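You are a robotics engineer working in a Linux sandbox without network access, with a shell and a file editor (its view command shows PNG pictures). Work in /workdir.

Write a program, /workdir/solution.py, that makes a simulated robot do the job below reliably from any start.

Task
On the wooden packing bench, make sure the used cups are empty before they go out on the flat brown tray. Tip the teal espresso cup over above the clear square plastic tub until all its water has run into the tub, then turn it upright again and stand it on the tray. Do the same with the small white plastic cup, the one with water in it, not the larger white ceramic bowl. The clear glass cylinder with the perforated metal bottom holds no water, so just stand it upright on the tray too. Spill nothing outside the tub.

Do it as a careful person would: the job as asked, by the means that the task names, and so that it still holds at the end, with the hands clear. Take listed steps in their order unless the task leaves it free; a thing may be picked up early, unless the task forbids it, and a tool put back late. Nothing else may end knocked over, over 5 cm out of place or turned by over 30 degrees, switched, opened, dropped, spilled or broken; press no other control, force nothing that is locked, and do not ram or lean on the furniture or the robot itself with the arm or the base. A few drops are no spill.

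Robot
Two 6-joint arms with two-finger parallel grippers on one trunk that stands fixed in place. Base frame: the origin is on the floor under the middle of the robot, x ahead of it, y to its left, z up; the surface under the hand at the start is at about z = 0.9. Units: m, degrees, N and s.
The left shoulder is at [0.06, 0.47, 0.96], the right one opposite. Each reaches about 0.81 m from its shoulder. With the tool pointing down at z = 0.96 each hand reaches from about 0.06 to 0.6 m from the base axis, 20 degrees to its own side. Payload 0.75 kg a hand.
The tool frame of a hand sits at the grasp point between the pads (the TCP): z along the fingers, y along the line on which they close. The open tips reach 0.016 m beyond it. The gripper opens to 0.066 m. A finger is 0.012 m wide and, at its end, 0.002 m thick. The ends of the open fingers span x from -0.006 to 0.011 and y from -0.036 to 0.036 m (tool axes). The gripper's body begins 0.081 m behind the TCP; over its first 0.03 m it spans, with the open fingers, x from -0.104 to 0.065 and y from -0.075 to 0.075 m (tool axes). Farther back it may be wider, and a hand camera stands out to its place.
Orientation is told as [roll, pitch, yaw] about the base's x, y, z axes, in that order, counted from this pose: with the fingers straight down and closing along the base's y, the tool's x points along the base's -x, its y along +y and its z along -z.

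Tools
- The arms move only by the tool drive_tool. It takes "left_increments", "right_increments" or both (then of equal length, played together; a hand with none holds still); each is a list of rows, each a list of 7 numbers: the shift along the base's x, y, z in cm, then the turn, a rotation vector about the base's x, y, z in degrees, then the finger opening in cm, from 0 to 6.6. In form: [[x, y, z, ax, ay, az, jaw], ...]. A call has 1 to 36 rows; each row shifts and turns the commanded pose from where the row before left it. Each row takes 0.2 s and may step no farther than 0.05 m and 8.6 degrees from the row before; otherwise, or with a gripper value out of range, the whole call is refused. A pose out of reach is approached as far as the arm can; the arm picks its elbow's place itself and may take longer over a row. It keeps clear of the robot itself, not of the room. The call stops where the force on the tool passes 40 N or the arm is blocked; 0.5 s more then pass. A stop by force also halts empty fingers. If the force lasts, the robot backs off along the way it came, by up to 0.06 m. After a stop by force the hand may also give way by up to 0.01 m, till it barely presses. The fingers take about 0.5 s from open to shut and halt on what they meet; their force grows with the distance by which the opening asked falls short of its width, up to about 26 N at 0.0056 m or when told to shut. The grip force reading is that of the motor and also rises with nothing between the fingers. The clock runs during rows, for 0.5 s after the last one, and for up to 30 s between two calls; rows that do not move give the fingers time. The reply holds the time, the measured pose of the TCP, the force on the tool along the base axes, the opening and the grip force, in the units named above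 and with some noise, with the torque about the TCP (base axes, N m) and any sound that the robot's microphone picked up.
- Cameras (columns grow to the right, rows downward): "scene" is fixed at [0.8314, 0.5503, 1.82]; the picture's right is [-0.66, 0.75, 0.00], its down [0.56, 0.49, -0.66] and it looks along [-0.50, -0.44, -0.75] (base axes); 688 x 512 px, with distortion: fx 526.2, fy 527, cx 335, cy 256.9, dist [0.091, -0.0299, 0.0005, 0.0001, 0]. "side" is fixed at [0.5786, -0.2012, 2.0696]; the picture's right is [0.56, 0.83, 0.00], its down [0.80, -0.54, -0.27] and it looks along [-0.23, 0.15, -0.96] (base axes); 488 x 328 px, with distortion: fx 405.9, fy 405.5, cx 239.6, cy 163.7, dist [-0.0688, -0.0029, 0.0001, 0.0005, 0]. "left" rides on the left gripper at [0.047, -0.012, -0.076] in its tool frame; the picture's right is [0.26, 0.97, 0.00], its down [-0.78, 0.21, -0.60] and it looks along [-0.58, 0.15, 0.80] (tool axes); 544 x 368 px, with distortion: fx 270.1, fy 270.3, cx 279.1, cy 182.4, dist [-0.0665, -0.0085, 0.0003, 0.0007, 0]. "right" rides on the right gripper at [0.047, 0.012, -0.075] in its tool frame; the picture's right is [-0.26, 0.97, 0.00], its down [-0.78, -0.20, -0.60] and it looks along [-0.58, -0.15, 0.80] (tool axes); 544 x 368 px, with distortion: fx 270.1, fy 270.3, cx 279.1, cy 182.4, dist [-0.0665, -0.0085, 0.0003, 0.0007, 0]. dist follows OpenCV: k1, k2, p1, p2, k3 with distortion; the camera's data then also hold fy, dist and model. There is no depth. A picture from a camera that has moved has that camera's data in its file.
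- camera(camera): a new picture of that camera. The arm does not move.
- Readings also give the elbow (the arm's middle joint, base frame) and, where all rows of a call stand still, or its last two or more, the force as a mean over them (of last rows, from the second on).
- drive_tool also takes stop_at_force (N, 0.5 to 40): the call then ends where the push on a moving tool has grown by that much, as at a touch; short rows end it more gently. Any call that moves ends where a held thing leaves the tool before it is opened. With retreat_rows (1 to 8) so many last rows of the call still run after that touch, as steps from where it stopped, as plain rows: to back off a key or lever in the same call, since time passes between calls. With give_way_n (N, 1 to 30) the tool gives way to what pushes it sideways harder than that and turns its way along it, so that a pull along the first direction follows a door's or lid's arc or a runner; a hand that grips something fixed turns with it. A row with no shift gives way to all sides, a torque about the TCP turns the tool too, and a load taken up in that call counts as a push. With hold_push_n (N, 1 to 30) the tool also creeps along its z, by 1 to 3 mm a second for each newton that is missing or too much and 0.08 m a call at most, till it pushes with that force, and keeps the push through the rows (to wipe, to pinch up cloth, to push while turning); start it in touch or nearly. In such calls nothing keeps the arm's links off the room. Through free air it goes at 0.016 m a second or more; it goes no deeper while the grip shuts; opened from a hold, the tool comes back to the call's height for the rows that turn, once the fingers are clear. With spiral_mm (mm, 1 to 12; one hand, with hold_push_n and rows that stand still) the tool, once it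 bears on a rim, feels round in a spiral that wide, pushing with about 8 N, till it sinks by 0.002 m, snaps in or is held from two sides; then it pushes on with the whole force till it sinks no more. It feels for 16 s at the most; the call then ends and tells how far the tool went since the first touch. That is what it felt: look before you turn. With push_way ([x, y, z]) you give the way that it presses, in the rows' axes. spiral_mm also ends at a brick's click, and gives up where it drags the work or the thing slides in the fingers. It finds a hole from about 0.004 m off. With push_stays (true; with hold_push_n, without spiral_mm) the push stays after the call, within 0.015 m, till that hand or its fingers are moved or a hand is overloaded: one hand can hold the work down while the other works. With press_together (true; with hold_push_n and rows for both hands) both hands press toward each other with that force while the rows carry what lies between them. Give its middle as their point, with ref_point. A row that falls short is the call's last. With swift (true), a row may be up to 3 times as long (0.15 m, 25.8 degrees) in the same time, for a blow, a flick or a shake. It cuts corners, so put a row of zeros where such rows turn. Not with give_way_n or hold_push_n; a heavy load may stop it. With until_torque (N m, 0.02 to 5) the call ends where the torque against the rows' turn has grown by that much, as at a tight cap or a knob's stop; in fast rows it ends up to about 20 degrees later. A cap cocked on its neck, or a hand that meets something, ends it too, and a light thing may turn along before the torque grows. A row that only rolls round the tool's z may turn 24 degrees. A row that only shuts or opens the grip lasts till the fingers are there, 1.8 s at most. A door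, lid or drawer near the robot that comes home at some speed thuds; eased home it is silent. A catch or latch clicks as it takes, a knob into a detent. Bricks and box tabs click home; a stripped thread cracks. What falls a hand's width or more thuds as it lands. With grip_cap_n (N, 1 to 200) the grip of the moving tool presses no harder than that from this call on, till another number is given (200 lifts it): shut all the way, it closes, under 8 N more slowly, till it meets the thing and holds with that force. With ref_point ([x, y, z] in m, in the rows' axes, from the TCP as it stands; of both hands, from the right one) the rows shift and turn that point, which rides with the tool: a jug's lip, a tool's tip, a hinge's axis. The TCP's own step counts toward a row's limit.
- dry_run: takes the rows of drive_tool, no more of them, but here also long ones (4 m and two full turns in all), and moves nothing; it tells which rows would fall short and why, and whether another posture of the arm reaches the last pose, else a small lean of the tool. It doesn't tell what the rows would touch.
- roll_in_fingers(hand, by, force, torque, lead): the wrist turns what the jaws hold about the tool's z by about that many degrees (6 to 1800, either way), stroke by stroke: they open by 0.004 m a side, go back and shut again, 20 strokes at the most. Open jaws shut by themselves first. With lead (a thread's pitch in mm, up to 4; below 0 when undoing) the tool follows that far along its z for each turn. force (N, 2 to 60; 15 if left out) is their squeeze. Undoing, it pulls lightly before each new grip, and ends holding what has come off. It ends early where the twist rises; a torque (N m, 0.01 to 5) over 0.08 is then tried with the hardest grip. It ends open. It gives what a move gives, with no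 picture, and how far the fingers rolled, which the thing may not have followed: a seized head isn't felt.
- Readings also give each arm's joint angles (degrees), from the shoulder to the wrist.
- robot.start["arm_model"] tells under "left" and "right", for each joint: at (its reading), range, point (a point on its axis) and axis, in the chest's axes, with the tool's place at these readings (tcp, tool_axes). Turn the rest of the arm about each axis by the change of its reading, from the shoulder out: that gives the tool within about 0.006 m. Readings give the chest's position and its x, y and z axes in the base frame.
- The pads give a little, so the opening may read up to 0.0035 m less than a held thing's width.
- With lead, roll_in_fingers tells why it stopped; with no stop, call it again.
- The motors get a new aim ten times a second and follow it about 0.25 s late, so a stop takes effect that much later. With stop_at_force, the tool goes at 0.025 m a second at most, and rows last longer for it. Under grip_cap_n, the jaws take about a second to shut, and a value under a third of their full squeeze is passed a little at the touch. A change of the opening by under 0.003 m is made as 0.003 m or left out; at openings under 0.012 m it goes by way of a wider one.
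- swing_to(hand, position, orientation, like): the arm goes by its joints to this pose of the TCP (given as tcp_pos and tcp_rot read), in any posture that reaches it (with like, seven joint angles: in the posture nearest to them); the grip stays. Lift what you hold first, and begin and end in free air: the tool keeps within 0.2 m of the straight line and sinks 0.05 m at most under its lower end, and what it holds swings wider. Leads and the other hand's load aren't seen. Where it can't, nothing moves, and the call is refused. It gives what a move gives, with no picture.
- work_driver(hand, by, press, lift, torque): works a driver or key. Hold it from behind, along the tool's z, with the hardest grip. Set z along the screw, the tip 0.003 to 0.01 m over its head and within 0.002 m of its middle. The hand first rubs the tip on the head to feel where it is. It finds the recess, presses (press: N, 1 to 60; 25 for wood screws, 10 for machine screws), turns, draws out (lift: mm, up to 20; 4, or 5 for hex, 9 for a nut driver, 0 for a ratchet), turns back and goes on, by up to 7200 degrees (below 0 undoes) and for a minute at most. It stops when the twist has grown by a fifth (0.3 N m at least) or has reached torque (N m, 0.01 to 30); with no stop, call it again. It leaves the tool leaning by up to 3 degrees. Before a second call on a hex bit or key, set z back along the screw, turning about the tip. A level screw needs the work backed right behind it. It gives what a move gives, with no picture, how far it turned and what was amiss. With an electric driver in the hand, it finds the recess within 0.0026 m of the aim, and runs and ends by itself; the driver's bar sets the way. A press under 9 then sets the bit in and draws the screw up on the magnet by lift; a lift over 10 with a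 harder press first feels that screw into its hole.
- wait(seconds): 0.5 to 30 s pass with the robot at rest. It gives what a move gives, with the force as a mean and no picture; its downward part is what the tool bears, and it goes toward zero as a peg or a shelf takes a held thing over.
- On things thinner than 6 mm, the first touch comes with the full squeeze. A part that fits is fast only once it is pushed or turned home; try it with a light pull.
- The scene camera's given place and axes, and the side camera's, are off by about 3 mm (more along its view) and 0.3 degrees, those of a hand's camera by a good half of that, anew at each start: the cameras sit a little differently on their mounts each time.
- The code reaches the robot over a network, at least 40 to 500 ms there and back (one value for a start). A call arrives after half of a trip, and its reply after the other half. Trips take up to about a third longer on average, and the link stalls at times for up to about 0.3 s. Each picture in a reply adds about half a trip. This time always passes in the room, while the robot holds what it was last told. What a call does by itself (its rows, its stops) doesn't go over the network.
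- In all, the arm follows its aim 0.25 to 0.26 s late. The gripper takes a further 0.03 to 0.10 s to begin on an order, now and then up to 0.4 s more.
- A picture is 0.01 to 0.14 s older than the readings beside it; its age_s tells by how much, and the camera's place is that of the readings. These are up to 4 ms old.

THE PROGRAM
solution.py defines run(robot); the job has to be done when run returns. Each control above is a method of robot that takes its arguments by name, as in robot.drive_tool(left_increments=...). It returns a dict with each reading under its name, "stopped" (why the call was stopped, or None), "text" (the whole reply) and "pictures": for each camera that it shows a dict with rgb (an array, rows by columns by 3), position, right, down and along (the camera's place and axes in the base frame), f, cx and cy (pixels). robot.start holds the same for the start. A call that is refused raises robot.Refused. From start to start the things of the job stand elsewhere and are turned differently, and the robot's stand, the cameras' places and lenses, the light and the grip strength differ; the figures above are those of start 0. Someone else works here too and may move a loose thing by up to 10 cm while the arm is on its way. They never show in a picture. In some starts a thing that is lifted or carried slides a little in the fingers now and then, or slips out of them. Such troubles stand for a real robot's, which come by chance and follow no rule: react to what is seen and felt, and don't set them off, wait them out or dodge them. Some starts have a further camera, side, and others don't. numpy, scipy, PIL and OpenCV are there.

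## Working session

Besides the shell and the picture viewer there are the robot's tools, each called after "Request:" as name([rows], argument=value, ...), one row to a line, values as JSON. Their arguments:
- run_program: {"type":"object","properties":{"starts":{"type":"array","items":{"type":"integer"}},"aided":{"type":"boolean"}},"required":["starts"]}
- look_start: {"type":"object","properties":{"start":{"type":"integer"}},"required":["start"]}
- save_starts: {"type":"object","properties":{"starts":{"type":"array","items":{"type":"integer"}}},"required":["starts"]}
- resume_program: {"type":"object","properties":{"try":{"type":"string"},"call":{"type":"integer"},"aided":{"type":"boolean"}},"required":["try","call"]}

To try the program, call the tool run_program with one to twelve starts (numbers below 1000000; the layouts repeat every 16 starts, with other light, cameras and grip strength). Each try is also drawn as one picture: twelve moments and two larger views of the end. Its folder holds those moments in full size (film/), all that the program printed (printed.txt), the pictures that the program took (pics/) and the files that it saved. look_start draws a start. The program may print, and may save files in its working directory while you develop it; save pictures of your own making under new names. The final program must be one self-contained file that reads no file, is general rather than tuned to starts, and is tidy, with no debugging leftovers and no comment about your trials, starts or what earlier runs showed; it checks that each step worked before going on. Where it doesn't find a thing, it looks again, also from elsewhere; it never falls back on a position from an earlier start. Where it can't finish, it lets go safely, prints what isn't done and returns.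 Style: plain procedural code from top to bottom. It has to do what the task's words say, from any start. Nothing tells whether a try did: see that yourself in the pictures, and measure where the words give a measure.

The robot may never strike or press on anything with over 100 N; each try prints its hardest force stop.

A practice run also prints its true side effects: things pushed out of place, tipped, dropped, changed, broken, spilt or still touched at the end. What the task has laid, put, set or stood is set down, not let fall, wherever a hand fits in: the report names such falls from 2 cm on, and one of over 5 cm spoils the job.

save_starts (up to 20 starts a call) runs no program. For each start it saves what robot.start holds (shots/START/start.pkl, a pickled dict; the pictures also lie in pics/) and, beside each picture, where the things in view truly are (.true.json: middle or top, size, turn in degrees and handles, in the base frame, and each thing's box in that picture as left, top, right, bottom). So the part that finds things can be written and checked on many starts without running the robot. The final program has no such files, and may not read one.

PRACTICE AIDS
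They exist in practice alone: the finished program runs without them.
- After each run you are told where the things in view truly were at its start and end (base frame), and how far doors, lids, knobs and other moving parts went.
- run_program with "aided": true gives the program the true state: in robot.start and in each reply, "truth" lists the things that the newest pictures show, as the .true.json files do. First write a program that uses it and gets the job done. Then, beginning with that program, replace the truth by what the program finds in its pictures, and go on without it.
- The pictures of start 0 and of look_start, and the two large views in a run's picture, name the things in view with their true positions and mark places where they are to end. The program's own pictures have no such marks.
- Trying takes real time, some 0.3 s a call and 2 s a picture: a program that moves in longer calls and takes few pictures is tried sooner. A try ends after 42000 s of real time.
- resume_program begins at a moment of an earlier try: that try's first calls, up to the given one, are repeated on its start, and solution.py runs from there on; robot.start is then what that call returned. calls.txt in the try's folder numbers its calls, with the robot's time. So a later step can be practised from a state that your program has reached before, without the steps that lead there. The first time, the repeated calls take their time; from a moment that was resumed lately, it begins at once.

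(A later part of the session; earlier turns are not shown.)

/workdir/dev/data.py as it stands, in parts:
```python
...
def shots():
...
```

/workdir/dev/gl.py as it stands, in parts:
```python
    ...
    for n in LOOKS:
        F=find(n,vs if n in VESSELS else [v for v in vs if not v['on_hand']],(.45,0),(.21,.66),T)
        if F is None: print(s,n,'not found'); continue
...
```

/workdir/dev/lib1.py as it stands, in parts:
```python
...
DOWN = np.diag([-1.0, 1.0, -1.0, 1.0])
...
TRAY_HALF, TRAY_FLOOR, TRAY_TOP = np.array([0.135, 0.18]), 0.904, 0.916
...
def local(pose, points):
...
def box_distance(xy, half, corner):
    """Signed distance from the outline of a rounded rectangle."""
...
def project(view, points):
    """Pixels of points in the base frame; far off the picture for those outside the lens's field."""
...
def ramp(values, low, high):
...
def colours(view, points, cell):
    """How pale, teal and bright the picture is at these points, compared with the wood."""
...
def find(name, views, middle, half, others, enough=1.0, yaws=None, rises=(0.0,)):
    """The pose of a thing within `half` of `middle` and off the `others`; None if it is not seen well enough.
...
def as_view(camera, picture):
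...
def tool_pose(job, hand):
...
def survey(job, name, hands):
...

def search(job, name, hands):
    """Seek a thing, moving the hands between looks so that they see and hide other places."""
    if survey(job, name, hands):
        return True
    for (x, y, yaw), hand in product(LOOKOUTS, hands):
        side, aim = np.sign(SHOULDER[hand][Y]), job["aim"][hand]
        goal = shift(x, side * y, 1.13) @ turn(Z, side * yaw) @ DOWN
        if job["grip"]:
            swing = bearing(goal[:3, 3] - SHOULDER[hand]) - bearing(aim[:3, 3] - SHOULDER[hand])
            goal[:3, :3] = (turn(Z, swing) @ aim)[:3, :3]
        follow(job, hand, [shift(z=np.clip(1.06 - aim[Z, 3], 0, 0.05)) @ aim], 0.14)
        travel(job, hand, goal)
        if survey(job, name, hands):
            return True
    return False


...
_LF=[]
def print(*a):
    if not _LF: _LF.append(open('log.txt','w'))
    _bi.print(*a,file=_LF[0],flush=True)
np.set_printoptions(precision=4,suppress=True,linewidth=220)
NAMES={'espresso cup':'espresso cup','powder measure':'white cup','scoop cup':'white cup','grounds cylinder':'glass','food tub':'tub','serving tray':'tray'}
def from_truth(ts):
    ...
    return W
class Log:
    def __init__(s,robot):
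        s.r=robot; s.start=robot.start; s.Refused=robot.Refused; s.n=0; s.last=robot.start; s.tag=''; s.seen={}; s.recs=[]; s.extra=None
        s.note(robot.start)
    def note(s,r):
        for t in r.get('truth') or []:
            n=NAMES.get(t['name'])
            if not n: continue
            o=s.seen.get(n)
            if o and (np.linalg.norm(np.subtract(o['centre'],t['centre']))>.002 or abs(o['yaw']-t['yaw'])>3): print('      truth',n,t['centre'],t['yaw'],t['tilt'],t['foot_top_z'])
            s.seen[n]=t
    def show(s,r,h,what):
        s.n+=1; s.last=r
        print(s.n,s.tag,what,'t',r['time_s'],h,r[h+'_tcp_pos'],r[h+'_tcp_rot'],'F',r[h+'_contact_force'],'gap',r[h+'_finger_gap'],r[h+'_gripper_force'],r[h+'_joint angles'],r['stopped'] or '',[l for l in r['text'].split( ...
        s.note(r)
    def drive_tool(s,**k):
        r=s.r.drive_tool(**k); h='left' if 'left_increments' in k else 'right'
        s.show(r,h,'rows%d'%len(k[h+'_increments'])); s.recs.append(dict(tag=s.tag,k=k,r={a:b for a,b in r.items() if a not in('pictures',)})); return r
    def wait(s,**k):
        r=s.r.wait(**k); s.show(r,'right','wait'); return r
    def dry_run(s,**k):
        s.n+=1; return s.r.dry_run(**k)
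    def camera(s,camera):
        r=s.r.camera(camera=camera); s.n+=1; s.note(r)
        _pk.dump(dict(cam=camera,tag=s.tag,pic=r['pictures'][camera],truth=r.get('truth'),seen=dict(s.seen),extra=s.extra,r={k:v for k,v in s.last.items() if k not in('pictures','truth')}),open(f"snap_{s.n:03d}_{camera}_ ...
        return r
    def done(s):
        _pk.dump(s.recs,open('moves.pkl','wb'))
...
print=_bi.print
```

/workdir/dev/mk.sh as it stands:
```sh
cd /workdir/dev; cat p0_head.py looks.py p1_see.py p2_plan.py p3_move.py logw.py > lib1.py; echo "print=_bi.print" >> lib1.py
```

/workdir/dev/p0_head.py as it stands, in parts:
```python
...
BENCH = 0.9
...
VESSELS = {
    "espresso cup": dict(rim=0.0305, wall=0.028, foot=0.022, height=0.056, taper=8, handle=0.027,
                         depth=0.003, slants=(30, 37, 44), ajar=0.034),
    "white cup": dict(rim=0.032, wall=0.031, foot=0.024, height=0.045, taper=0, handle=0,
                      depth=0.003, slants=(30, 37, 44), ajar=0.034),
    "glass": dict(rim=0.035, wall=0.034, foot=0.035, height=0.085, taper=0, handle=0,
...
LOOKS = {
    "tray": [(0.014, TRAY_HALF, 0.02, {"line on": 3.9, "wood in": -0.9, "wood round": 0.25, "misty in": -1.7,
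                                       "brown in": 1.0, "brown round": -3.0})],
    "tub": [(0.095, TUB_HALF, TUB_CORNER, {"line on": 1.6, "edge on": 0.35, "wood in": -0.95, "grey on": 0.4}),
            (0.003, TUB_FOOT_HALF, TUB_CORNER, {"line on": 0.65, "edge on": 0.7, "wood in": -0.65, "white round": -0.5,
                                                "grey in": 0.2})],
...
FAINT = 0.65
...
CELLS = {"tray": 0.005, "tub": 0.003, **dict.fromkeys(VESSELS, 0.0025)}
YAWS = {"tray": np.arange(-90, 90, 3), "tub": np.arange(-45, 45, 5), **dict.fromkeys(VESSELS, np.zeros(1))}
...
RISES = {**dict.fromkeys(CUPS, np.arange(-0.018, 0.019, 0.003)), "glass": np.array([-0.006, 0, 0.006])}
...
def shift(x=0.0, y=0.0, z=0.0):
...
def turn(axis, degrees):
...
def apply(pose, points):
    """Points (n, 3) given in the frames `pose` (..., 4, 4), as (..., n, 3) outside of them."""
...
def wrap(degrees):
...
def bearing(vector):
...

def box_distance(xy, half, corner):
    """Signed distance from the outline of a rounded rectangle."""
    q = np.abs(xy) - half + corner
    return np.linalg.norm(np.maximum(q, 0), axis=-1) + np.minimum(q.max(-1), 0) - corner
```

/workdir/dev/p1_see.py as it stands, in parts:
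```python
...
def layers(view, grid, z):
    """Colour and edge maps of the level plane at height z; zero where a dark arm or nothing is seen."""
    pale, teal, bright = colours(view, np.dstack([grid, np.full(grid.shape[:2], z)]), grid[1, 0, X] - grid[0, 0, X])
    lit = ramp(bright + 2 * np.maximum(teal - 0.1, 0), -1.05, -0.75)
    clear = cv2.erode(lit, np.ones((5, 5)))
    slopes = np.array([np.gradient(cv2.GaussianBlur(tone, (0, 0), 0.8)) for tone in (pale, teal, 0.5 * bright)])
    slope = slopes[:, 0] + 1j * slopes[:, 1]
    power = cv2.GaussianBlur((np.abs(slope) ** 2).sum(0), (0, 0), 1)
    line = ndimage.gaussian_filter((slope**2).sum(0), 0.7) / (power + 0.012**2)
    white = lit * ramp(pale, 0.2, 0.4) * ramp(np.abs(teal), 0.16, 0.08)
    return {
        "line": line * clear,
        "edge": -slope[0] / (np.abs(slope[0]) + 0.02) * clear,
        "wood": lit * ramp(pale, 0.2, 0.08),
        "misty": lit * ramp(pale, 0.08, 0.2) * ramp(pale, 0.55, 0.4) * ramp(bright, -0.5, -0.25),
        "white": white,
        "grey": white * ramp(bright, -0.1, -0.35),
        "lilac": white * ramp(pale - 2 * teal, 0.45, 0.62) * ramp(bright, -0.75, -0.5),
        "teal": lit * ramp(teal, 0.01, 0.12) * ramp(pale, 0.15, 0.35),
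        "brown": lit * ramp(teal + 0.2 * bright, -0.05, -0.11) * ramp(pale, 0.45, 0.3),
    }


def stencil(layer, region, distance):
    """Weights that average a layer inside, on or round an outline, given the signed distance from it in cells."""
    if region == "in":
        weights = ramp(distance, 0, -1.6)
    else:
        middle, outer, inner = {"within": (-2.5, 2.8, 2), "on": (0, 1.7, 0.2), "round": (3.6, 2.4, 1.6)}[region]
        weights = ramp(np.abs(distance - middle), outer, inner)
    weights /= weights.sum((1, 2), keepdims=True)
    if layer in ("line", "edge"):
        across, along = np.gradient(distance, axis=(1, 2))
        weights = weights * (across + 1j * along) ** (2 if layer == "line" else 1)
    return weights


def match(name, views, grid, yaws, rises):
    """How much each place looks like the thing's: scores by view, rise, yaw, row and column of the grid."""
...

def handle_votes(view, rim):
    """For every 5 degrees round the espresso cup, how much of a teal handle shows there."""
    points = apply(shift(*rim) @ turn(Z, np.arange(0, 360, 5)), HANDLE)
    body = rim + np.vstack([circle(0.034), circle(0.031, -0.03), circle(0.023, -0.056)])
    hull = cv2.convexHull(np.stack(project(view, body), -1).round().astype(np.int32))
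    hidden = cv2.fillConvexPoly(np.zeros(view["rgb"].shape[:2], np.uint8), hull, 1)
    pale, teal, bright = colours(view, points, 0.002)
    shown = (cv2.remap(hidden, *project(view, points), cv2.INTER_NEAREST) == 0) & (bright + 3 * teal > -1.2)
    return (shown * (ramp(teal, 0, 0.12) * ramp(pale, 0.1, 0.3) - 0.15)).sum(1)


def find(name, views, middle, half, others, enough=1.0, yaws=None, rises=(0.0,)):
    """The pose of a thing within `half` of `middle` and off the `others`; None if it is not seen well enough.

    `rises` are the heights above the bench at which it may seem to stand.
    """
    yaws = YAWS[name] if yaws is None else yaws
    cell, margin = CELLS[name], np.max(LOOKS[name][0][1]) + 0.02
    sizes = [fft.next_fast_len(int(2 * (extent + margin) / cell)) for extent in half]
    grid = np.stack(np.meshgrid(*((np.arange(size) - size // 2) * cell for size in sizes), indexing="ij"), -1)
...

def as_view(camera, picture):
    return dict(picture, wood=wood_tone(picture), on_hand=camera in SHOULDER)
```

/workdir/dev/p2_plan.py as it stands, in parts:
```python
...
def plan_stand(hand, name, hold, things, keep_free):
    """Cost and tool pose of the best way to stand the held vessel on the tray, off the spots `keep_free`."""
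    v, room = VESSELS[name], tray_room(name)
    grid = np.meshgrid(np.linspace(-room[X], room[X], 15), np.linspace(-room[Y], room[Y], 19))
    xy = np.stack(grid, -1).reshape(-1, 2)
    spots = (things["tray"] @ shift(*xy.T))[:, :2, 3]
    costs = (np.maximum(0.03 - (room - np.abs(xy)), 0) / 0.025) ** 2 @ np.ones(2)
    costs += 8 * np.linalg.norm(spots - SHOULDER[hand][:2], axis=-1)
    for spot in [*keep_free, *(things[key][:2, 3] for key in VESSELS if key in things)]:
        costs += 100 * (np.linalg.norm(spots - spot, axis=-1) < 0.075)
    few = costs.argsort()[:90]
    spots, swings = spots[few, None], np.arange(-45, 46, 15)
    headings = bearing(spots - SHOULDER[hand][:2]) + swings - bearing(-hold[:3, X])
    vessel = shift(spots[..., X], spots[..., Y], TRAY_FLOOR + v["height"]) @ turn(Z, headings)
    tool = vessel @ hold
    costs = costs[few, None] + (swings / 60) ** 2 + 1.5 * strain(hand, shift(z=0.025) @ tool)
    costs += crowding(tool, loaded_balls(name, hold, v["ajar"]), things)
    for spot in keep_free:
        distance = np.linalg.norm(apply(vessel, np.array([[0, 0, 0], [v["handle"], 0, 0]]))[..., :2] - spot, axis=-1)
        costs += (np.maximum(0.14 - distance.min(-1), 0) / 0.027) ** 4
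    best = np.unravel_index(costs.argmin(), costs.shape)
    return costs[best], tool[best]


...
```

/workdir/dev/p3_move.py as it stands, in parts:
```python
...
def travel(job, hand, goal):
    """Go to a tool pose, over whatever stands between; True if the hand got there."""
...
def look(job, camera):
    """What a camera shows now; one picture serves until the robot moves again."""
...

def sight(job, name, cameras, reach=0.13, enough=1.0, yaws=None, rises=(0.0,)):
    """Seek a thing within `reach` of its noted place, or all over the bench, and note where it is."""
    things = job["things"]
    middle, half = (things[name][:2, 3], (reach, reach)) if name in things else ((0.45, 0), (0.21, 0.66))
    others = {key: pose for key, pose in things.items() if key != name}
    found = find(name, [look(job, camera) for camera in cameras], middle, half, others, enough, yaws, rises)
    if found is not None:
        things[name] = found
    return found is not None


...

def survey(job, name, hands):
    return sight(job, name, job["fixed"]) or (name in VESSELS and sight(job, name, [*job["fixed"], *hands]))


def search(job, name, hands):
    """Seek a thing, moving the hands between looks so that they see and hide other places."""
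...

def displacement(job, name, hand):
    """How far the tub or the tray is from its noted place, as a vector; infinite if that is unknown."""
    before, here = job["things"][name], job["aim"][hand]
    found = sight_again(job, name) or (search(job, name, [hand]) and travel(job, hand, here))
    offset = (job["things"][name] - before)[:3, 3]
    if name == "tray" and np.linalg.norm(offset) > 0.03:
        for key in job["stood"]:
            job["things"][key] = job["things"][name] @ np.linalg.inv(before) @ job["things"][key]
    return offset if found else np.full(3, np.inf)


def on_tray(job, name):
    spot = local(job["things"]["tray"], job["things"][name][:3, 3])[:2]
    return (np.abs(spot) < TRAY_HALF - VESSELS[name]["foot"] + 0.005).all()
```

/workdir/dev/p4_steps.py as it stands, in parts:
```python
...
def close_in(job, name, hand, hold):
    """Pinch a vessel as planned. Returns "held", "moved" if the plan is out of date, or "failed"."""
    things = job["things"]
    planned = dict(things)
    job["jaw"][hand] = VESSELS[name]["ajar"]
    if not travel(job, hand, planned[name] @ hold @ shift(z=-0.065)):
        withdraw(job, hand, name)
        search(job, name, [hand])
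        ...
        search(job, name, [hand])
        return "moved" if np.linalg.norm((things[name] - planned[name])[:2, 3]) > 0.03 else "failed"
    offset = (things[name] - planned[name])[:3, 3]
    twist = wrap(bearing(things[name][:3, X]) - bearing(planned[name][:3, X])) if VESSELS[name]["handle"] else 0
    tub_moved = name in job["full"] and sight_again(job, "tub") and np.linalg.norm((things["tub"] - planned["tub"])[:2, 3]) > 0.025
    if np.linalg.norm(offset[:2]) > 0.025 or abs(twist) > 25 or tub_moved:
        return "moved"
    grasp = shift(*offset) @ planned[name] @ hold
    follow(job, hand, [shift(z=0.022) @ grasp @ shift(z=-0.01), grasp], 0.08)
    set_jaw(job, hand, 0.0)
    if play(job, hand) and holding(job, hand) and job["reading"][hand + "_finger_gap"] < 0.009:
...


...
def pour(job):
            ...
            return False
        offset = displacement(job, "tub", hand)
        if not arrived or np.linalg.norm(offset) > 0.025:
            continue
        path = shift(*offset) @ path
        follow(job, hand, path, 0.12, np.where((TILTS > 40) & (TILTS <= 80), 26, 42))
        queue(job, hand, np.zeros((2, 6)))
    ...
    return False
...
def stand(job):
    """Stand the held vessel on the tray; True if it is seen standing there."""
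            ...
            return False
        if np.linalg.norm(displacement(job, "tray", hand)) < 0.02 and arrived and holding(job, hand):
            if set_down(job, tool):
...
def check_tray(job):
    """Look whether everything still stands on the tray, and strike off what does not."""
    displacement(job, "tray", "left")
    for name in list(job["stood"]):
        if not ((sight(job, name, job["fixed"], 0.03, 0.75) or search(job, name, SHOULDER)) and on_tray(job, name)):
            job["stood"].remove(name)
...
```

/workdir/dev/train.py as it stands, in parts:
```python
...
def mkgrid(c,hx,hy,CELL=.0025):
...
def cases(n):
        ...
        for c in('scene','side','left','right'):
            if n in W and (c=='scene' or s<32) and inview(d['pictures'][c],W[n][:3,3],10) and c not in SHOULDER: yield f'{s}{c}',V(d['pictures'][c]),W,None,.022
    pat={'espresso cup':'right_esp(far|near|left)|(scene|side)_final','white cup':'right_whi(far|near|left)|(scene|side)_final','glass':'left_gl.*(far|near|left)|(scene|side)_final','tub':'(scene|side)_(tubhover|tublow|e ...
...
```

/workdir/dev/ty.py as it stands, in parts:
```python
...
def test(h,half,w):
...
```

```bash
cd /workdir/dev && python3 - <<'E'
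s=open('ty.py').read()
s=s[:s.index('A={')]+'''
O={"line on": 3.9, "wood in": -0.9, "wood round": 0.25, "misty in": -1.7,"brown in": 1.0, "brown round": -3.0}
C={"brown within": 1, "wood within": -1.5, "wood round": 1,"brown round": -1, "wood in": -1,"line on":1}
def mix(a,b): return {k:round(a*O.get(k,0)+b*C.get(k,0),2) for k in {**O,**C}}
test(.014,0,O)
for h,w in ((.012,O),(.012,mix(.5,.6)),(.012,mix(.6,1)),(.012,{"line on":3,"wood in":-.9,"wood within":-1.5,"wood round":.8,"misty in":-1.5,"brown in":.6,"brown within":.7,"brown round":-1.7}),(.016,mix(.5,.6)),(.012,{"line on":3,"wood in":-.9,"wood within":-2,"wood round":.5,"misty in":-1.5,"brown in":.6,"brown within":.7,"brown round":-1.})): test(h,0,w)
'''
open('ty.py','w').write(s)
E
python3 ty.py
```

```text
0.014 0 {'line on': 3.9, 'wood in': -0.9, 'wood round': 0.25, 'misty in': -1.7, 'brown in': 1.0, 'brown round': -3.0} mean [ 9.  -1.7] max [25. 20.] p90 16.0 pos [1.11 1.39 2.39] neg [0.82 1.59] margin 0.19
0.012 0 {'line on': 3.9, 'wood in': -0.9, 'wood round': 0.25, 'misty in': -1.7, 'brown in': 1.0, 'brown round': -3.0} mean [ 8.4 -2.9] max [20. 20.] p90 16.0 pos [1.15 1.42 2.4 ] neg [0.79 1.41] margin 0.23
0.012 0 {'line on': 2.55, 'wood in': -1.05, 'wood round': 0.72, 'misty in': -0.85, 'brown in': 0.5, 'brown round': -2.1, 'brown within': 0.6, 'wood within': -0.9} mean [ 5.5 -1.9] max [20. 20.] p90 15.0 pos [0.77 0.98 1.72] neg [0.43 1.09] margin 0.25
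0.012 0 {'line on': 3.34, 'wood in': -1.54, 'wood round': 1.15, 'misty in': -1.02, 'brown in': 0.6, 'brown round': -2.8, 'brown within': 1.0, 'wood within': -1.5} mean [ 5.  -1.8] max [20. 20.] p90 15.0 pos [0.92 1.25 2.3 ] neg [0.55 1.57] margin 0.35
0.012 0 {'line on': 3, 'wood in': -0.9, 'wood within': -1.5, 'wood round': 0.8, 'misty in': -1.5, 'brown in': 0.6, 'brown within': 0.7, 'brown round': -1.7} mean [ 6.1 -2.4] max [20. 20.] p90 16.0 pos [0.86 1.16 1.97] neg [0.6  1.22] margin 0.22
0.016 0 {'line on': 2.55, 'wood in': -1.05, 'wood round': 0.72, 'misty in': -0.85, 'brown in': 0.5, 'brown round': -2.1, 'brown within': 0.6, 'wood within': -0.9} mean [ 6.8 -1.8] max [25. 20.] p90 16.0 pos [0.68 0.87 1.72] neg [0.45 1.44] margin 0.19
0.012 0 {'line on': 3, 'wood in': -0.9, 'wood within': -2, 'wood round': 0.5, 'misty in': -1.5, 'brown in': 0.6, 'brown within': 0.7, 'brown round': -1.0} mean [ 5.7 -2.8] max [20. 20.] p90 16.0 pos [0.4  0.78 1.58] neg [0.47 1.06] margin 0.15
```

```bash
cd /workdir/dev && cat > tv.py <<'E'
from train import *
ims=[]
for s,d,W in shots():
    v=as_view('scene',d['pictures']['scene']); F=find('tray',[v],W['tray'][:2,3],(.1,.1),{},1,np.arange(-3,4,3))
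    e=(F-W['tray'])[:2,3]*1e3
    if np.linalg.norm(e)<14 or len(ims)>=10: continue
    g=mkgrid(W['tray'][:2,3],.19,.23,.00125); P=np.dstack([g,np.full(g.shape[:2],.914)])
    im=cv2.remap(v['rgb'],*project(v,P),cv2.INTER_CUBIC)[...,::-1].copy()
    for T,c in((W['tray'],(0,255,0)),(F,(0,0,255))):
        dd=box_distance(local(T,P)[...,:2],TRAY_HALF,.02); m=(abs(dd)<.0007)&((np.indices(dd.shape).sum(0)//4)%3==0); im[m]=c
    im=im[::-1,::-1].copy(); cv2.putText(im,f'{s} {e.round()}',(4,14),0,.5,(255,0,0),2); ims.append(im)
while len(ims)%5: ims.append(0*ims[0])
cv2.imwrite('m1.png',np.vstack([np.hstack(ims[i:i+5]) for i in range(0,len(ims),5)]))
E
python3 tv.py
```

```text
(no output)
```

View /workdir/dev/m1.png

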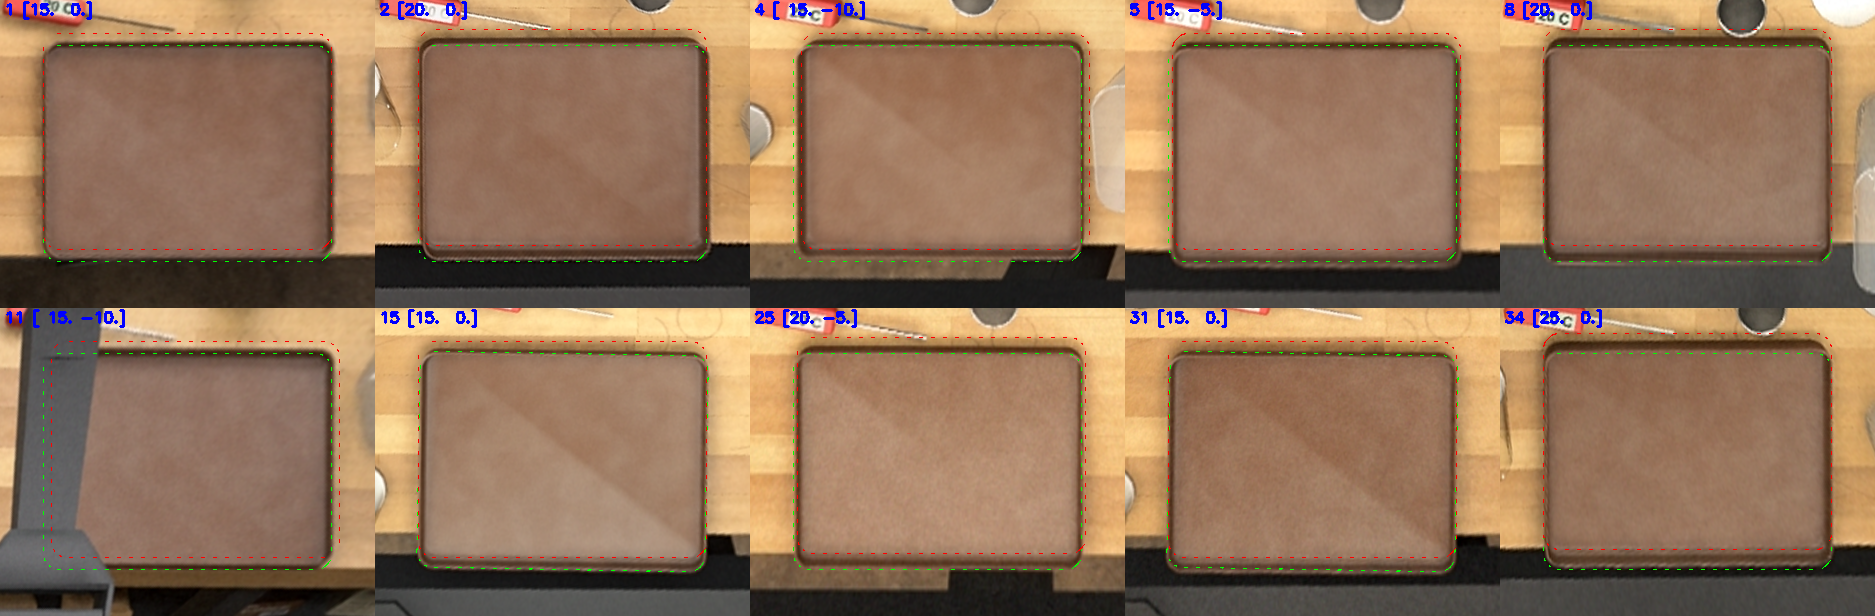

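```bash
cd /workdir/dev && python3 - <<'E'
s=open('ty.py').read()
s=s[:s.index('test(.014,0,O)')]+'''
L0=lib1.layers
def L1(view,grid,z):
    M=L0(view,grid,z)
    pale, teal, bright = colours(view, np.dstack([grid, np.full(grid.shape[:2], z)]), grid[1, 0, X] - grid[0, 0, X])
    M['groove']=ramp(cv2.morphologyEx(bright,cv2.MORPH_BLACKHAT,np.ones((5,5))),.05,.5)
    return M
lib1.layers=L1
for h,half,w in ((.004,0,O),(.004,.005,O),(.008,.005,O),(.008,0,{**O,'groove on':2}),(.008,0,{**O,'groove on':4}),(.008,0,{**O,'groove on':3,'line on':2,'brown round':-2}),(.008,0,{**O,'groove on':3,'line on':0,'brown round':-2}),(.008,-.003,{**O,'groove on':3,'line on':1,'brown round':-1.5})): test(h,half,w)
'''
open('ty.py','w').write(s)
E
python3 ty.py
```

```text
0.004 0 {'line on': 3.9, 'wood in': -0.9, 'wood round': 0.25, 'misty in': -1.7, 'brown in': 1.0, 'brown round': -3.0} mean [ 5.7 -2.9] max [20. 20.] p90 15.0 pos [1.04 1.39 2.4 ] neg [0.73 1.62] margin 0.1
0.004 0.005 {'line on': 3.9, 'wood in': -0.9, 'wood round': 0.25, 'misty in': -1.7, 'brown in': 1.0, 'brown round': -3.0} mean [-0.  -1.9] max [20. 30.] p90 15.0 pos [1.06 1.4  2.35] neg [0.76 1.4 ] margin 0.3
0.008 0.005 {'line on': 3.9, 'wood in': -0.9, 'wood round': 0.25, 'misty in': -1.7, 'brown in': 1.0, 'brown round': -3.0} mean [ 1.1 -1.4] max [20. 25.] p90 11.0 pos [0.88 1.44 2.36] neg [0.81 1.3 ] margin 0.35
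0.008 0 {'line on': 3.9, 'wood in': -0.9, 'wood round': 0.25, 'misty in': -1.7, 'brown in': 1.0, 'brown round': -3.0, 'groove on': 2} mean [ 2.7 -1.4] max [20. 10.] p90 11.0 pos [1.1  1.76 2.73] neg [0.92 1.37] margin 0.14
0.008 0 {'line on': 3.9, 'wood in': -0.9, 'wood round': 0.25, 'misty in': -1.7, 'brown in': 1.0, 'brown round': -3.0, 'groove on': 4} mean [-0.6 -1.4] max [15. 10.] p90 11.0 pos [1.72 2.16 3.07] neg [1.12 1.85] margin 0.37
0.008 0 {'line on': 2, 'wood in': -0.9, 'wood round': 0.25, 'misty in': -1.7, 'brown in': 1.0, 'brown round': -2, 'groove on': 3} mean [-2.6 -1.3] max [15. 10.] p90 10.0 pos [1.25 1.41 1.88] neg [0.69 1.31] margin 0.35
0.008 0 {'line on': 0, 'wood in': -0.9, 'wood round': 0.25, 'misty in': -1.7, 'brown in': 1.0, 'brown round': -2, 'groove on': 3} mean [-5.2 -0.9] max [35. 10.] p90 13.0 pos [0.21 0.41 0.85] neg [0.24 0.8 ] margin 0.0
0.008 -0.003 {'line on': 1, 'wood in': -0.9, 'wood round': 0.25, 'misty in': -1.7, 'brown in': 1.0, 'brown round': -1.5, 'groove on': 3} mean [-0.6 -0.8] max [20. 15.] p90 11.0 pos [0.9  1.04 1.4 ] neg [0.57 1.19] margin 0.21
```

```bash
cd /workdir/dev && python3 - <<'E'
s=open('p0_head.py').read()
a=s.index('    "tray": [(0.014'); b=s.index('    "tub": [(0.095')
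s=s[:a]+'''    "tray": [(0.008, TRAY_HALF, 0.02, {"line on": 2.9, "groove on": 2.8, "wood in": -0.7, "wood round": 0.2,
                                       "misty in": -1.3, "brown in": 0.75, "brown round": -2.25})],
'''+s[b:]
open('p0_head.py','w').write(s)
s=open('p1_see.py').read()
s=s.replace('''        "wood": lit''','''        "groove": ramp(cv2.morphologyEx(bright, cv2.MORPH_BLACKHAT, np.ones((5, 5))), 0.05, 0.5),
        "wood": lit''')
s=s.replace('{"within": (-2.5, 2.8, 2), "on": (0, 1.7, 0.2), "round": (3.6, 2.4, 1.6)}[region]','(0, 1.7, 0.2) if region == "on" else (3.6, 2.4, 1.6)')
a=s.index('def find('); b=s.index('def as_view')
s=s[:a]+'''def find(name, views, middle, half, others, enough, yaw, rises):
    """The pose of a thing within `half` of `middle` and off the `others`; None if it is not seen well enough.

    `yaw` is how it is thought to be turned, or None; `rises` are the heights at which it may seem to stand.
    """
    yaws = YAWS[name]
    if yaw is not None:
        yaws = yaw + yaws[np.abs(yaws) <= 10]
    cell, margin = CELLS[name], np.max(LOOKS[name][0][1]) + 0.02
    sizes = [fft.next_fast_len(int(2 * (extent + margin) / cell)) for extent in half]
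    grid = np.stack(np.meshgrid(*((np.arange(size) - size // 2) * cell for size in sizes), indexing="ij"), -1)
    free = (np.abs(grid) <= half).all(-1)
    grid += middle
    for other, pose in others.items():
        if other != "tray" and name != "tray":
            free &= np.linalg.norm(grid - pose[:2, 3], axis=-1) > (0.07 if "tub" in (name, other) else 0.045)
    scores = match(name, views, grid, yaws, rises) * free
    excess = np.maximum(scores.max((1, 2)) - FAINT, 0)
    spread = int(0.02 / cell) | 1
    evidence = ndimage.maximum_filter(excess, (1, spread, spread)).sum(0)
    if evidence.max() < enough - FAINT:
        return None
    near = np.linalg.norm(grid - grid[np.unravel_index(evidence.argmax(), sizes)], axis=-1) < 0.025
    sights = []
    for view, score in zip(views, scores * near):
        rise, turned, row, column = np.unravel_index(score.argmax(), score.shape)
        place = np.array([*grid[row, column], BENCH + rises[rise] + VESSELS.get(name, {}).get("height", 0)])
        if score.max() > FAINT:
            sights.append((score.max() - FAINT, yaws[turned], place, view))
    weights, yaws, places, views = zip(*sights)
    best = yaws[np.argmax(weights)]
    if name == "espresso cup":
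        votes = ndimage.gaussian_filter1d(sum(map(handle_votes, views, places)), 1, mode="wrap")
        best = 5 * votes.argmax() if yaw is None or votes.max() > 0.5 else yaw
    return shift(*np.average(places, 0, weights)) @ turn(Z, best)


'''+s[b:]
open('p1_see.py','w').write(s)

s=open('p3_move.py').read()
a=s.index('def sight(job'); b=s.index('def survey')
s=s[:a]+'''def sight(job, name, cameras, reach=0.13, enough=1.0, unturned=False, rises=(0.0,)):
    """Seek a thing within `reach` of its noted place, or all over the bench, and note where it is."""
    things = job["things"]
    middle, half = (things[name][:2, 3], (reach, reach)) if name in things else ((0.45, 0), (0.21, 0.66))
    others = {key: pose for key, pose in things.items() if key != name}
    yaw = bearing(things[name][:3, X]) if unturned else None
    found = find(name, [look(job, camera) for camera in cameras], middle, half, others, enough, yaw, rises)
    if found is not None:
        things[name] = found
    return found is not None


def sight_closely(job, name, hand):
    """Measure a vessel just under the hand with that hand's camera."""
    return sight(job, name, [hand], reach=0.035, enough=0.85, unturned=True, rises=RISES[name])


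def sight_again(job, name):
    """Follow the tub or the tray, which the arm may partly hide."""
    return sight(job, name, job["fixed"], enough=0.85, unturned=True)


'''+s[b:]
a=s.index('def displacement'); b=s.index('def on_tray')
s=s[:a]+'''def in_place(job, name, hand, limit):
    """Whether the tub or the tray is seen within `limit` of its noted place; if not, its new place is noted."""
    things, before, here = job["things"], job["things"][name], job["aim"][hand]
    found = sight_again(job, name) or (search(job, name, [hand]) and travel(job, hand, here))
    if distance(things[name], before) < limit:
        things[name] = before
        return found
    if name == "tray":
        for key in job["stood"]:
            things[key] = things[name] @ np.linalg.inv(before) @ things[key]
    return False


'''+s[b:]
open('p3_move.py','w').write(s)

s=open('p0_head.py').read()
s=s.replace('''def box_distance(''','''def distance(pose, other):
    return np.linalg.norm(pose[:2, 3] - other[:2, 3])


def box_distance(''')
open('p0_head.py','w').write(s)
for f in('p1_see.py','p2_plan.py'):
    s=open(f).read()
    if f=='p1_see.py':
        a=s.index('def stencil'); b=s.index('def handle_votes'); import re
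        s=s[:a]+re.sub(r'(?<![_a-z])distance(?! from)','away',s[a:b])+s[b:]
    else: s=s.replace('distance = np.linalg.norm(apply(vessel','away = np.linalg.norm(apply(vessel').replace('distance.min(-1)','away.min(-1)')
    open(f,'w').write(s)

s=open('p4_steps.py').read()
s=s.replace('''np.linalg.norm((things[name] - planned[name])[:2, 3]) > 0.03''','distance(things[name], planned[name]) > 0.03')
s=s.replace('''    offset = (things[name] - planned[name])[:3, 3]
    twist = wrap(bearing(things[name][:3, X]) - bearing(planned[name][:3, X])) if VESSELS[name]["handle"] else 0
    tub_moved = name in job["full"] and sight_again(job, "tub") and np.linalg.norm((things["tub"] - planned["tub"])[:2, 3]) > 0.025
    if np.linalg.norm(offset[:2]) > 0.025 or abs(twist) > 25 or tub_moved:
        return "moved"
    grasp = shift(*offset) @ planned[name] @ hold
''','''    twist = wrap(bearing(things[name][:3, X]) - bearing(planned[name][:3, X]))
    if distance(things[name], planned[name]) > 0.025 or abs(twist) > 25:
        return "moved"
    if name in job["full"] and sight_again(job, "tub") and distance(things["tub"], planned["tub"]) > 0.025:
        return "moved"
    grasp = shift(*(things[name] - planned[name])[:3, 3]) @ planned[name] @ hold
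''')
s=s.replace('''        offset = displacement(job, "tub", hand)
        if not arrived or np.linalg.norm(offset) > 0.025:
            continue
        path = shift(*offset) @ path
''','''        if not (in_place(job, "tub", hand, 0.012) and arrived):
            continue
''')
s=s.replace('np.linalg.norm(displacement(job, "tray", hand)) < 0.02 and','in_place(job, "tray", hand, 0.022) and').replace('displacement(job, "tray", "left")','in_place(job, "tray", "left", 0.022)')
s=s.replace('sight(job, name, job["fixed"], 0.03, 0.75)','sight(job, name, job["fixed"], reach=0.03, enough=0.75)')
open('p4_steps.py','w').write(s)
s=open('gl.py').read().replace('(.21,.66),T)','(.21,.66),T,1.,None,(0.,))'); open('gl.py','w').write(s)
E
sh mk.sh; (python3 gl.py scene; python3 tk.py tray) & python3 gl.py scene,side; python3 gl.py scene,left,right; wait
```

```text
8 glass not found
19 espresso cup [ -7. -12.] 18 [ 0.43 -0.43]
21 espresso cup [-12.  -3.] 161 [ 0.34 -0.46]
47 glass not found
['scene'] 79s
  tray 56 [[7.0, 11.0, 18.0], [0.0, 0.0, 2.0]]
  tub 56 [[5.0, 10.0, 15.0], [1.0, 2.0, 4.0]]
  espresso cup 56 [[5.0, 11.0, 19.0], [2.0, 4.0, 161.0]]
  white cup 56 [[5.0, 11.0, 19.0], [0.0, 0.0, 0.0]]
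  glass 54 [[5.0, 9.0, 16.0], [0.0, 0.0, 0.0]]
tray above scene 45 miss 0 mean [ 1.2 -1.6] err [ 7. 11. 16.] 0.02s []
tray above side 34 miss 0 mean [-2.9 -0.7] err [ 5.  7. 11.] 0.03s []
['scene', 'side'] 94s
  tray 56 [[5.0, 9.0, 11.0], [0.0, 0.0, 2.0]]
  tub 56 [[3.0, 5.0, 6.0], [1.0, 2.0, 4.0]]
  espresso cup 56 [[3.0, 7.0, 10.0], [1.0, 3.0, 5.0]]
  white cup 56 [[3.0, 6.0, 11.0], [0.0, 0.0, 0.0]]
  glass 56 [[3.0, 5.0, 8.0], [0.0, 0.0, 0.0]]
['scene', 'left', 'right'] 94s
  tray 56 [[7.0, 11.0, 18.0], [0.0, 0.0, 2.0]]
  tub 56 [[5.0, 10.0, 15.0], [1.0, 2.0, 4.0]]
  espresso cup 56 [[6.0, 11.0, 15.0], [2.0, 4.0, 7.0]]
  white cup 56 [[6.0, 13.0, 16.0], [0.0, 0.0, 0.0]]
  glass 56 [[6.0, 11.0, 16.0], [0.0, 0.0, 0.0]]
```

```bash
cd /workdir/dev && python3 - <<'E'
s=open('p3_move.py').read()
a=s.index('def survey'); b=s.index('def search')
s=s[:a]+s[b:]
s=s.replace('''    if survey(job, name, hands):
        return True
    for''','''    cameras = [*job["fixed"], *(hands if name in VESSELS else ())]
    if sight(job, name, cameras):
        return True
    for''').replace('if survey(job, name, hands):','if sight(job, name, cameras):')
open('p3_move.py','w').write(s)

s=open('logw.py').read()
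a=s.index('class Log')
s=s[:a]+'''import sys as _sy
def _tag():
    f=_sy._getframe(); out=[]
    while f:
        n=f.f_code.co_name
        if n in('close_in','pour','stand','set_down','let_go','search','check_tray','go_home','withdraw'): out.append(n.replace('_',''))
        if n=='put_away': out.append(f.f_locals['name'][:3])
        f=f.f_back
    return '-'.join(out[::-1])
class Log:
    def __init__(s,robot):
        s.r=robot; s.start=robot.start; s.Refused=robot.Refused; s.n=0; s.last=robot.start; s.seen={}; s.recs=[]
        s.note(robot.start)
    def note(s,r):
        for t in r.get('truth') or []:
            n=NAMES.get(t['name'])
            if not n: continue
            o=s.seen.get(n)
            if o and (np.linalg.norm(np.subtract(o['centre'],t['centre']))>.002 or abs(o['yaw']-t['yaw'])>3): print('      truth',n,t['centre'],t['yaw'],t['tilt'],t['foot_top_z'])
            s.seen[n]=t
    def drive_tool(s,**k):
        r=s.r.drive_tool(**k); h='left' if 'left_increments' in k else 'right'; s.n+=1; s.last=r
        job=_sy._getframe(1).f_locals['job']; g=job['grip']; s.extra=g
        print(s.n,_tag(),'rows%d'%len(k[h+'_increments']),'t',r['time_s'],h,r[h+'_tcp_pos'],r[h+'_tcp_rot'],'lag',((tool_pose({'reading':r},h)-job['aim'][h])[:3,3]*1e3).round(),'F',r[h+'_contact_force'],'gap',r[h+'_finger_gap'],r[h+'_joint angles'],r['stopped'] or '',[l for l in r['text'].split('\\n') if l and not l.startswith(('left_','right_','time','chest','truth','stops so far')) and 'joints allow' not in l] or '')
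        s.note(r); s.recs.append(dict(tag=_tag(),k=k,r={a:b for a,b in r.items() if a not in('pictures',)})); return r
    def camera(s,camera):
        r=s.r.camera(camera=camera); s.n+=1; s.note(r)
        _pk.dump(dict(cam=camera,tag=_tag(),pic=r['pictures'][camera],truth=r.get('truth'),seen=dict(s.seen),extra=getattr(s,'extra',None),r={k:v for k,v in s.last.items() if k not in('pictures','truth')}),open(f"snap_{s.n:03d}_{camera}_{_tag()}.pkl",'wb'))
        return r
_run,_find,_match,_L=run,find,match,[]
_SC=[0]
def match(*a):
    _SC[0]=_match(*a); return _SC[0]
def find(name,views,middle,half,*a):
    F=_find(name,views,middle,half,*a)
    if _L:
        T=from_truth(_L[0].seen.values()).get(name)
        print('   find',name,'hand' if views[0]['on_hand'] else len(views),half[0],'top',np.max(_SC[0],(1,2,3,4)).round(2) if np.ndim(_SC[0]) else '',None if F is None else (F[:3,3].round(3),round(bearing(F[:3,0]))),'' if F is None or T is None else ('err',((F-T)[:3,3]*1e3).round(),round(wrap(bearing(F[:3,0])-bearing(T[:3,0])))))
    return F
def run(robot):
    L=Log(robot); _L[:]=[L]
    if HIDE_SIDE and int(robot.start['pictures']['scene']['rgb'][::7,::7].sum())%2: L.start=dict(L.start,pictures={k:v for k,v in L.start['pictures'].items() if k!='side'}); print('side hidden')
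    try: _run(L)
    finally: _pk.dump(L.recs,open('moves.pkl','wb'))
HIDE_SIDE=True
'''
s=s.replace('''    _bi.print(*a,file=_LF[0],flush=True)''','''    _bi.print(*a,file=_LF[0],flush=True)
    if isinstance(a[0],str) and a[0].startswith(('Not done','The ')): _bi.print(*a)''')
open('logw.py','w').write(s)
E
cat > mk.sh <<'E'
cd /workdir/dev; cat p0_head.py p1_see.py p2_plan.py p3_move.py p4_steps.py > clean.py; cat clean.py logw.py > devsol.py; cp devsol.py lib1.py; echo "print=_bi.print; find=_find; match=_match" >> lib1.py
E
cat > mock.py <<'E'
# kinematic smoke test with stubbed perception: python3 mock.py [fuzz] START...
import sys,pickle,json,os,numpy as np,copy,time,random
from scipy.spatial.transform import Rotation as R
sys.path.insert(0,'/workdir/dev')
from lib1 import from_truth,shift,turn,DOWN,VESSELS,BENCH
FUZZ='fuzz' in sys.argv
class M:
    class Refused(Exception): pass
    def __init__(s,n):
        s.start=pickle.load(open(f'/workdir/shots/{n}/start.pkl','rb')); ts={}
        for c in s.start['pictures']:
            j=json.load(open(f'/workdir/shots/{n}/pics/000_{c}.true.json'))
            for t in (j if isinstance(j,list) else j['things']): ts[t['name']]=t
        s.W=from_truth(ts.values()); s.r=copy.deepcopy({k:v for k,v in s.start.items() if k!='pictures'}); s.r['text']=''; s.r['stopped']=None; s.held={}; s.calls=0; s.tips=[]
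    def drive_tool(s,**k):
        s.calls+=1; s.r['stopped']=None
        for h in('left','right'):
            if h+'_increments' not in k: continue
            rows=k[h+'_increments']; json.dumps(rows)
            assert 1<=len(rows)<=36
            stop=random.randrange(len(rows)) if FUZZ and random.random()<.1 else -1
            for i,row in enumerate(rows):
                assert np.linalg.norm(row[:3])<=5 and np.linalg.norm(row[3:6])<=8.6 and 0<=row[6]<=6.6,row
                p=np.array(s.r[h+'_tcp_pos'])+np.array(row[:3])/100; q=R.from_rotvec(row[3:6],degrees=True)*R.from_euler('xyz',s.r[h+'_tcp_rot'],degrees=True)
                s.r[h+'_tcp_pos']=p.round(6).tolist(); s.r[h+'_tcp_rot']=q.as_euler('xyz',degrees=True).round(4).tolist(); s.r['time_s']+=.2
                T=shift(*p); T[:3,:3]=q.as_matrix()
                if row[6]==0 and h not in s.held and s.r[h+'_finger_gap']>.02:
                    n=min(VESSELS,key=lambda n:np.linalg.norm(s.W[n][:3,3]-p)); s.r['time_s']+=.4
                    if np.linalg.norm(s.W[n][:3,3]-p)<.05: s.held[h]=(n,np.linalg.inv(T)@s.W[n])
                if row[6]>0 and h in s.held:
                    n=s.held.pop(h)[0]; s.r['time_s']+=.3; z=s.W[n][2,3]-BENCH-VESSELS[n]['height']
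                    if z>.02 or s.W[n][2,2]<.98: print('  DROPPED',n,round(z,3))
                    s.W[n]=shift(*s.W[n][:2,3],BENCH+VESSELS[n]['height'])@turn(2,np.degrees(np.arctan2(s.W[n][1,0],s.W[n][0,0])))
                s.r[h+'_finger_gap']=.003 if h in s.held else row[6]/100
                if h in s.held:
                    n,o=s.held[h]; s.W[n]=T@o
                    if s.W[n][2,2]<.7:
                        if np.linalg.norm(s.W[n][:2,3]-s.W['tub'][:2,3])>.06: print('  TIPPED OUTSIDE',n)
                        if n not in [t[0] for t in s.tips]: s.tips.append((n,round(s.r['time_s'])))
                if i==stop:
                    s.r['stopped']='stop'
                    if h in s.held and random.random()<.3:
                        n=s.held.pop(h)[0]; s.W[n]=shift(*s.W[n][:2,3],BENCH+VESSELS[n]['height']); s.r[h+'_finger_gap']=0.
                    break
        if FUZZ and random.random()<.06:
            n=random.choice(list(s.W))
            if n not in [v[0] for v in s.held.values()] and s.r[h+'_tcp_pos'][2]>.99 and n!='tray' and not s.tips: s.W[n]=shift(*np.random.uniform(-.05,.05,2))@s.W[n]
        s.r['time_s']=round(s.r['time_s']+.8,1); return copy.deepcopy(s.r)
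    def camera(s,camera): s.r['time_s']+=.4; return dict(pictures={camera:s.start['pictures'][camera]})
    def find(s,name,views,middle,half,*a):
        T=s.W[name]
        if (abs(T[:2,3]-middle)>half).any() or (FUZZ and random.random()<.15): return None
        T=shift(*np.random.normal(0,.002,2))@T
        if name in('glass','white cup'): T=shift(*T[:3,3])@turn(2,a[2] or 0)
        return T
os.makedirs('/tmp/mock',exist_ok=True); os.chdir('/tmp/mock')
for n in sys.argv[1:]:
    if n=='fuzz': continue
    m=M(n); t=time.time(); G={}; exec(open('/workdir/solution.py').read(),G); G['_find' if '_find' in G else 'find']=m.find; G['run'](m)
    print(n,'robot s',round(m.r['time_s']),'calls',m.calls,'cpu',round(time.time()-t,1),m.tips,'HELD' if m.held else '',[k for k in VESSELS if (abs((np.linalg.inv(m.W['tray'])@m.W[k])[:2,3])>[.1,.145]).any()])
    os.system('rm -f /tmp/mock/*.pkl')
E
sh mk.sh; cp devsol.py ../solution.py; python3 gl.py scene,side,left,right & python3 mock.py 0 1 2 3 4 5 6 7 8 9 10 11 12 13 14 15; cut -c1-150 /tmp/mock/log.txt; wait
```

```text
0 robot s 77 calls 18 cpu 0.4 [('espresso cup', 15), ('white cup', 43)]  []
1 robot s 72 calls 18 cpu 0.4 [('espresso cup', 12), ('white cup', 38)]  []
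2 robot s 75 calls 18 cpu 0.4 [('espresso cup', 13), ('white cup', 41)]  []
3 robot s 78 calls 18 cpu 0.4 [('espresso cup', 14), ('white cup', 43)]  []
4 robot s 73 calls 18 cpu 0.4 [('espresso cup', 11), ('white cup', 39)]  []
5 robot s 76 calls 18 cpu 0.4 [('espresso cup', 15), ('white cup', 42)]  []
6 robot s 73 calls 18 cpu 0.3 [('espresso cup', 12), ('white cup', 39)]  []
7 robot s 76 calls 18 cpu 0.5 [('espresso cup', 13), ('white cup', 42)]  []
8 robot s 72 calls 18 cpu 0.3 [('espresso cup', 12), ('white cup', 38)]  []
9 robot s 73 calls 18 cpu 0.4 [('espresso cup', 11), ('white cup', 38)]  []
10 robot s 76 calls 18 cpu 0.3 [('espresso cup', 13), ('white cup', 39)]  []
11 robot s 79 calls 18 cpu 0.5 [('espresso cup', 15), ('white cup', 43)]  []
12 robot s 74 calls 18 cpu 0.4 [('espresso cup', 14), ('white cup', 40)]  []
13 robot s 78 calls 18 cpu 0.4 [('espresso cup', 12), ('white cup', 42)]  []
14 robot s 77 calls 18 cpu 0.4 [('espresso cup', 14), ('white cup', 42)]  []
15 robot s 75 calls 18 cpu 0.4 [('espresso cup', 12), ('white cup', 41)]  []
   find tray 2 0.21 top  (array([0.401, 0.199, 0.9  ]), 179) 
   find tub 2 0.21 top  (array([ 0.464, -0.155,  0.9  ]), -177) 
   find espresso cup 4 0.21 top  (array([ 0.397, -0.424,  0.956]), 143) 
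   find white cup 4 0.21 top  (array([ 0.464, -0.279,  0.945]), 0) 
   find glass 4 0.21 top  (array([0.355, 0.461, 0.985]), 0) 
1 esp-closein rows8 t 2.4 right [0.376337, -0.37804, 1.005806] [-9.9807, -36.5811, -16.013] lag [-0. -0. -0.] F [-0.7, 0.3, -1.0] gap 0.034 [0.0, -19.
   find espresso cup hand 0.035 top  (array([ 0.396, -0.424,  0.956]), 143) 
   find tub 2 0.13 top  (array([ 0.46, -0.15,  0.9 ]), -177) 
5 esp-closein rows9 t 6.6 right [0.409408, -0.39962, 0.9544] [-9.9807, -36.5811, -16.013] lag [ 0. -0.  0.] F [-0.7, 0.3, -1.0] gap 0.003 [0.0, -19.2,
6 esp-pour rows12 t 9.8 right [0.467557, -0.127348, 1.0884] [-9.9807, -36.5811, 19.6026] lag [-0. -0.  0.] F [-0.7, 0.3, -1.0] gap 0.003 [0.0, -19.2, 
   find tub 2 0.13 top  (array([ 0.46 , -0.156,  0.9  ]), -177) 
9 esp-pour rows22 t 15.8 right [0.494788, -0.162629, 1.054892] [64.8915, 48.6592, -5.4047] lag [-0. -0. -0.] F [-0.7, 0.3, -1.0] gap 0.003 [0.0, -19.2
10 esp-stand rows29 t 22.4 right [0.410143, 0.087049, 0.993398] [-9.9806, -36.5811, 85.5134] lag [-0. -0. -0.] F [-0.7, 0.3, -1.0] gap 0.003 [0.0, -19
   find tray 2 0.13 top  (array([0.397, 0.198, 0.9  ]), 179) 
13 esp-stand-setdown-withdraw rows14 t 27.1 right [0.400303, 0.061327, 1.039987] [-9.9806, -36.5811, 85.5134] lag [-0. -0. -0.] F [-0.7, 0.3, -1.0] ga
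   find espresso cup hand 0.035 top  (array([0.435, 0.083, 0.956]), -115) 
15 whi-closein rows11 t 30.5 right [0.426233, -0.299029, 0.998289] [-0.0002, -30.0001, 74.9998] lag [-0. -0. -0.] F [-0.7, 0.3, -1.0] gap 0.034 [0.0, 
   find white cup hand 0.035 top  (array([ 0.458, -0.275,  0.945]), 0) 
   find tub 2 0.13 top  (array([ 0.455, -0.153,  0.9  ]), -177) 
19 whi-closein rows9 t 34.7 right [0.429014, -0.263668, 0.941997] [-0.0002, -30.0001, 74.9998] lag [-0. -0. -0.] F [-0.7, 0.3, -1.0] gap 0.003 [0.0, -
20 whi-pour rows14 t 38.3 right [0.450764, -0.122221, 1.086998] [-0.0002, -30.0001, 13.0275] lag [-0. -0. -0.] F [-0.7, 0.3, -1.0] gap 0.003 [0.0, -19
   find tub 2 0.13 top  (array([ 0.457, -0.152,  0.9  ]), -177) 
23 whi-pour rows22 t 44.3 right [0.489252, -0.158774, 1.05817] [77.8099, 55.5698, 2.8807] lag [ 0. -0. -0.] F [-0.7, 0.3, -1.0] gap 0.003 [0.0, -19.2,
24 whi-stand rows29 t 50.9 right [0.294542, 0.091389, 0.980998] [0.0001, -30.0001, 79.4309] lag [-0. -0. -0.] F [-0.7, 0.3, -1.0] gap 0.003 [0.0, -19.
   find tray 2 0.13 top  (array([0.399, 0.197, 0.9  ]), 179) 
27 whi-stand-setdown-withdraw rows14 t 55.6 right [0.290414, 0.06927, 1.030969] [0.0001, -30.0001, 79.4309] lag [-0. -0. -0.] F [-0.7, 0.3, -1.0] gap 
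   find white cup hand 0.035 top  (array([0.328, 0.082, 0.945]), 4) 
29 gla-gohome rows14 t 59.6 right [0.300599, -0.469701, 1.158298] [0.1, 0.2999, 0.0997] lag [-0. -0. -0.] F [-0.7, 0.3, -1.0] gap 0.034 [0.0, -19.2, 0
30 gla-closein rows5 t 61.4 left [0.346685, 0.426987, 1.040012] [0.0, -10.0001, 0.0] lag [ 0. -0. -0.] F [0.1, -0.6, 0.1] gap 0.042 [-0.1, -19.3, 0.0,
   find glass hand 0.035 top  (array([0.358, 0.46 , 0.985]), 0) 
32 gla-closein rows9 t 64.8 left [0.361223, 0.426277, 0.976] [0.0, -10.0001, 0.0] lag [ 0. -0.  0.] F [0.1, -0.6, 0.1] gap 0.003 [-0.1, -19.3, 0.0, 90
33 gla-stand rows8 t 67.2 left [0.344618, 0.262807, 1.014999] [-0.0, -10.0001, -30.5111] lag [ 0. -0. -0.] F [0.1, -0.6, 0.1] gap 0.003 [-0.1, -19.3, 
   find tray 2 0.13 top  (array([0.402, 0.201, 0.9  ]), 179) 
36 gla-stand-setdown-withdraw rows14 t 71.9 left [0.337886, 0.266773, 1.070314] [-0.0, -10.0001, -30.5111] lag [ 0. -0. -0.] F [0.1, -0.6, 0.1] gap 0.
   find glass hand 0.035 top  (array([0.353, 0.29 , 0.985]), -31) 
38 gohome rows7 t 74.5 left [0.300202, 0.470499, 1.158196] [0.0001, 0.3, -0.1] lag [ 0. -0. -0.] F [0.1, -0.6, 0.1] gap 0.042 [-0.1, -19.3, 0.0, 90.8,
   find tray 2 0.13 top  (array([0.399, 0.2  , 0.9  ]), 179) 
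   find espresso cup 2 0.03 top  (array([0.434, 0.08 , 0.956]), -115) 
   find white cup 2 0.03 top  (array([0.322, 0.086, 0.945]), 0) 
   find glass 2 0.03 top  (array([0.357, 0.293, 0.985]), 0) 
['scene', 'side', 'left', 'right'] 120s
  tray 56 [[5.0, 9.0, 11.0], [0.0, 0.0, 2.0]]
  tub 56 [[3.0, 5.0, 6.0], [1.0, 2.0, 4.0]]
  espresso cup 56 [[4.0, 9.0, 11.0], [1.0, 3.0, 6.0]]
  white cup 56 [[4.0, 9.0, 14.0], [0.0, 0.0, 0.0]]
  glass 56 [[4.0, 7.0, 10.0], [0.0, 0.0, 0.0]]
```

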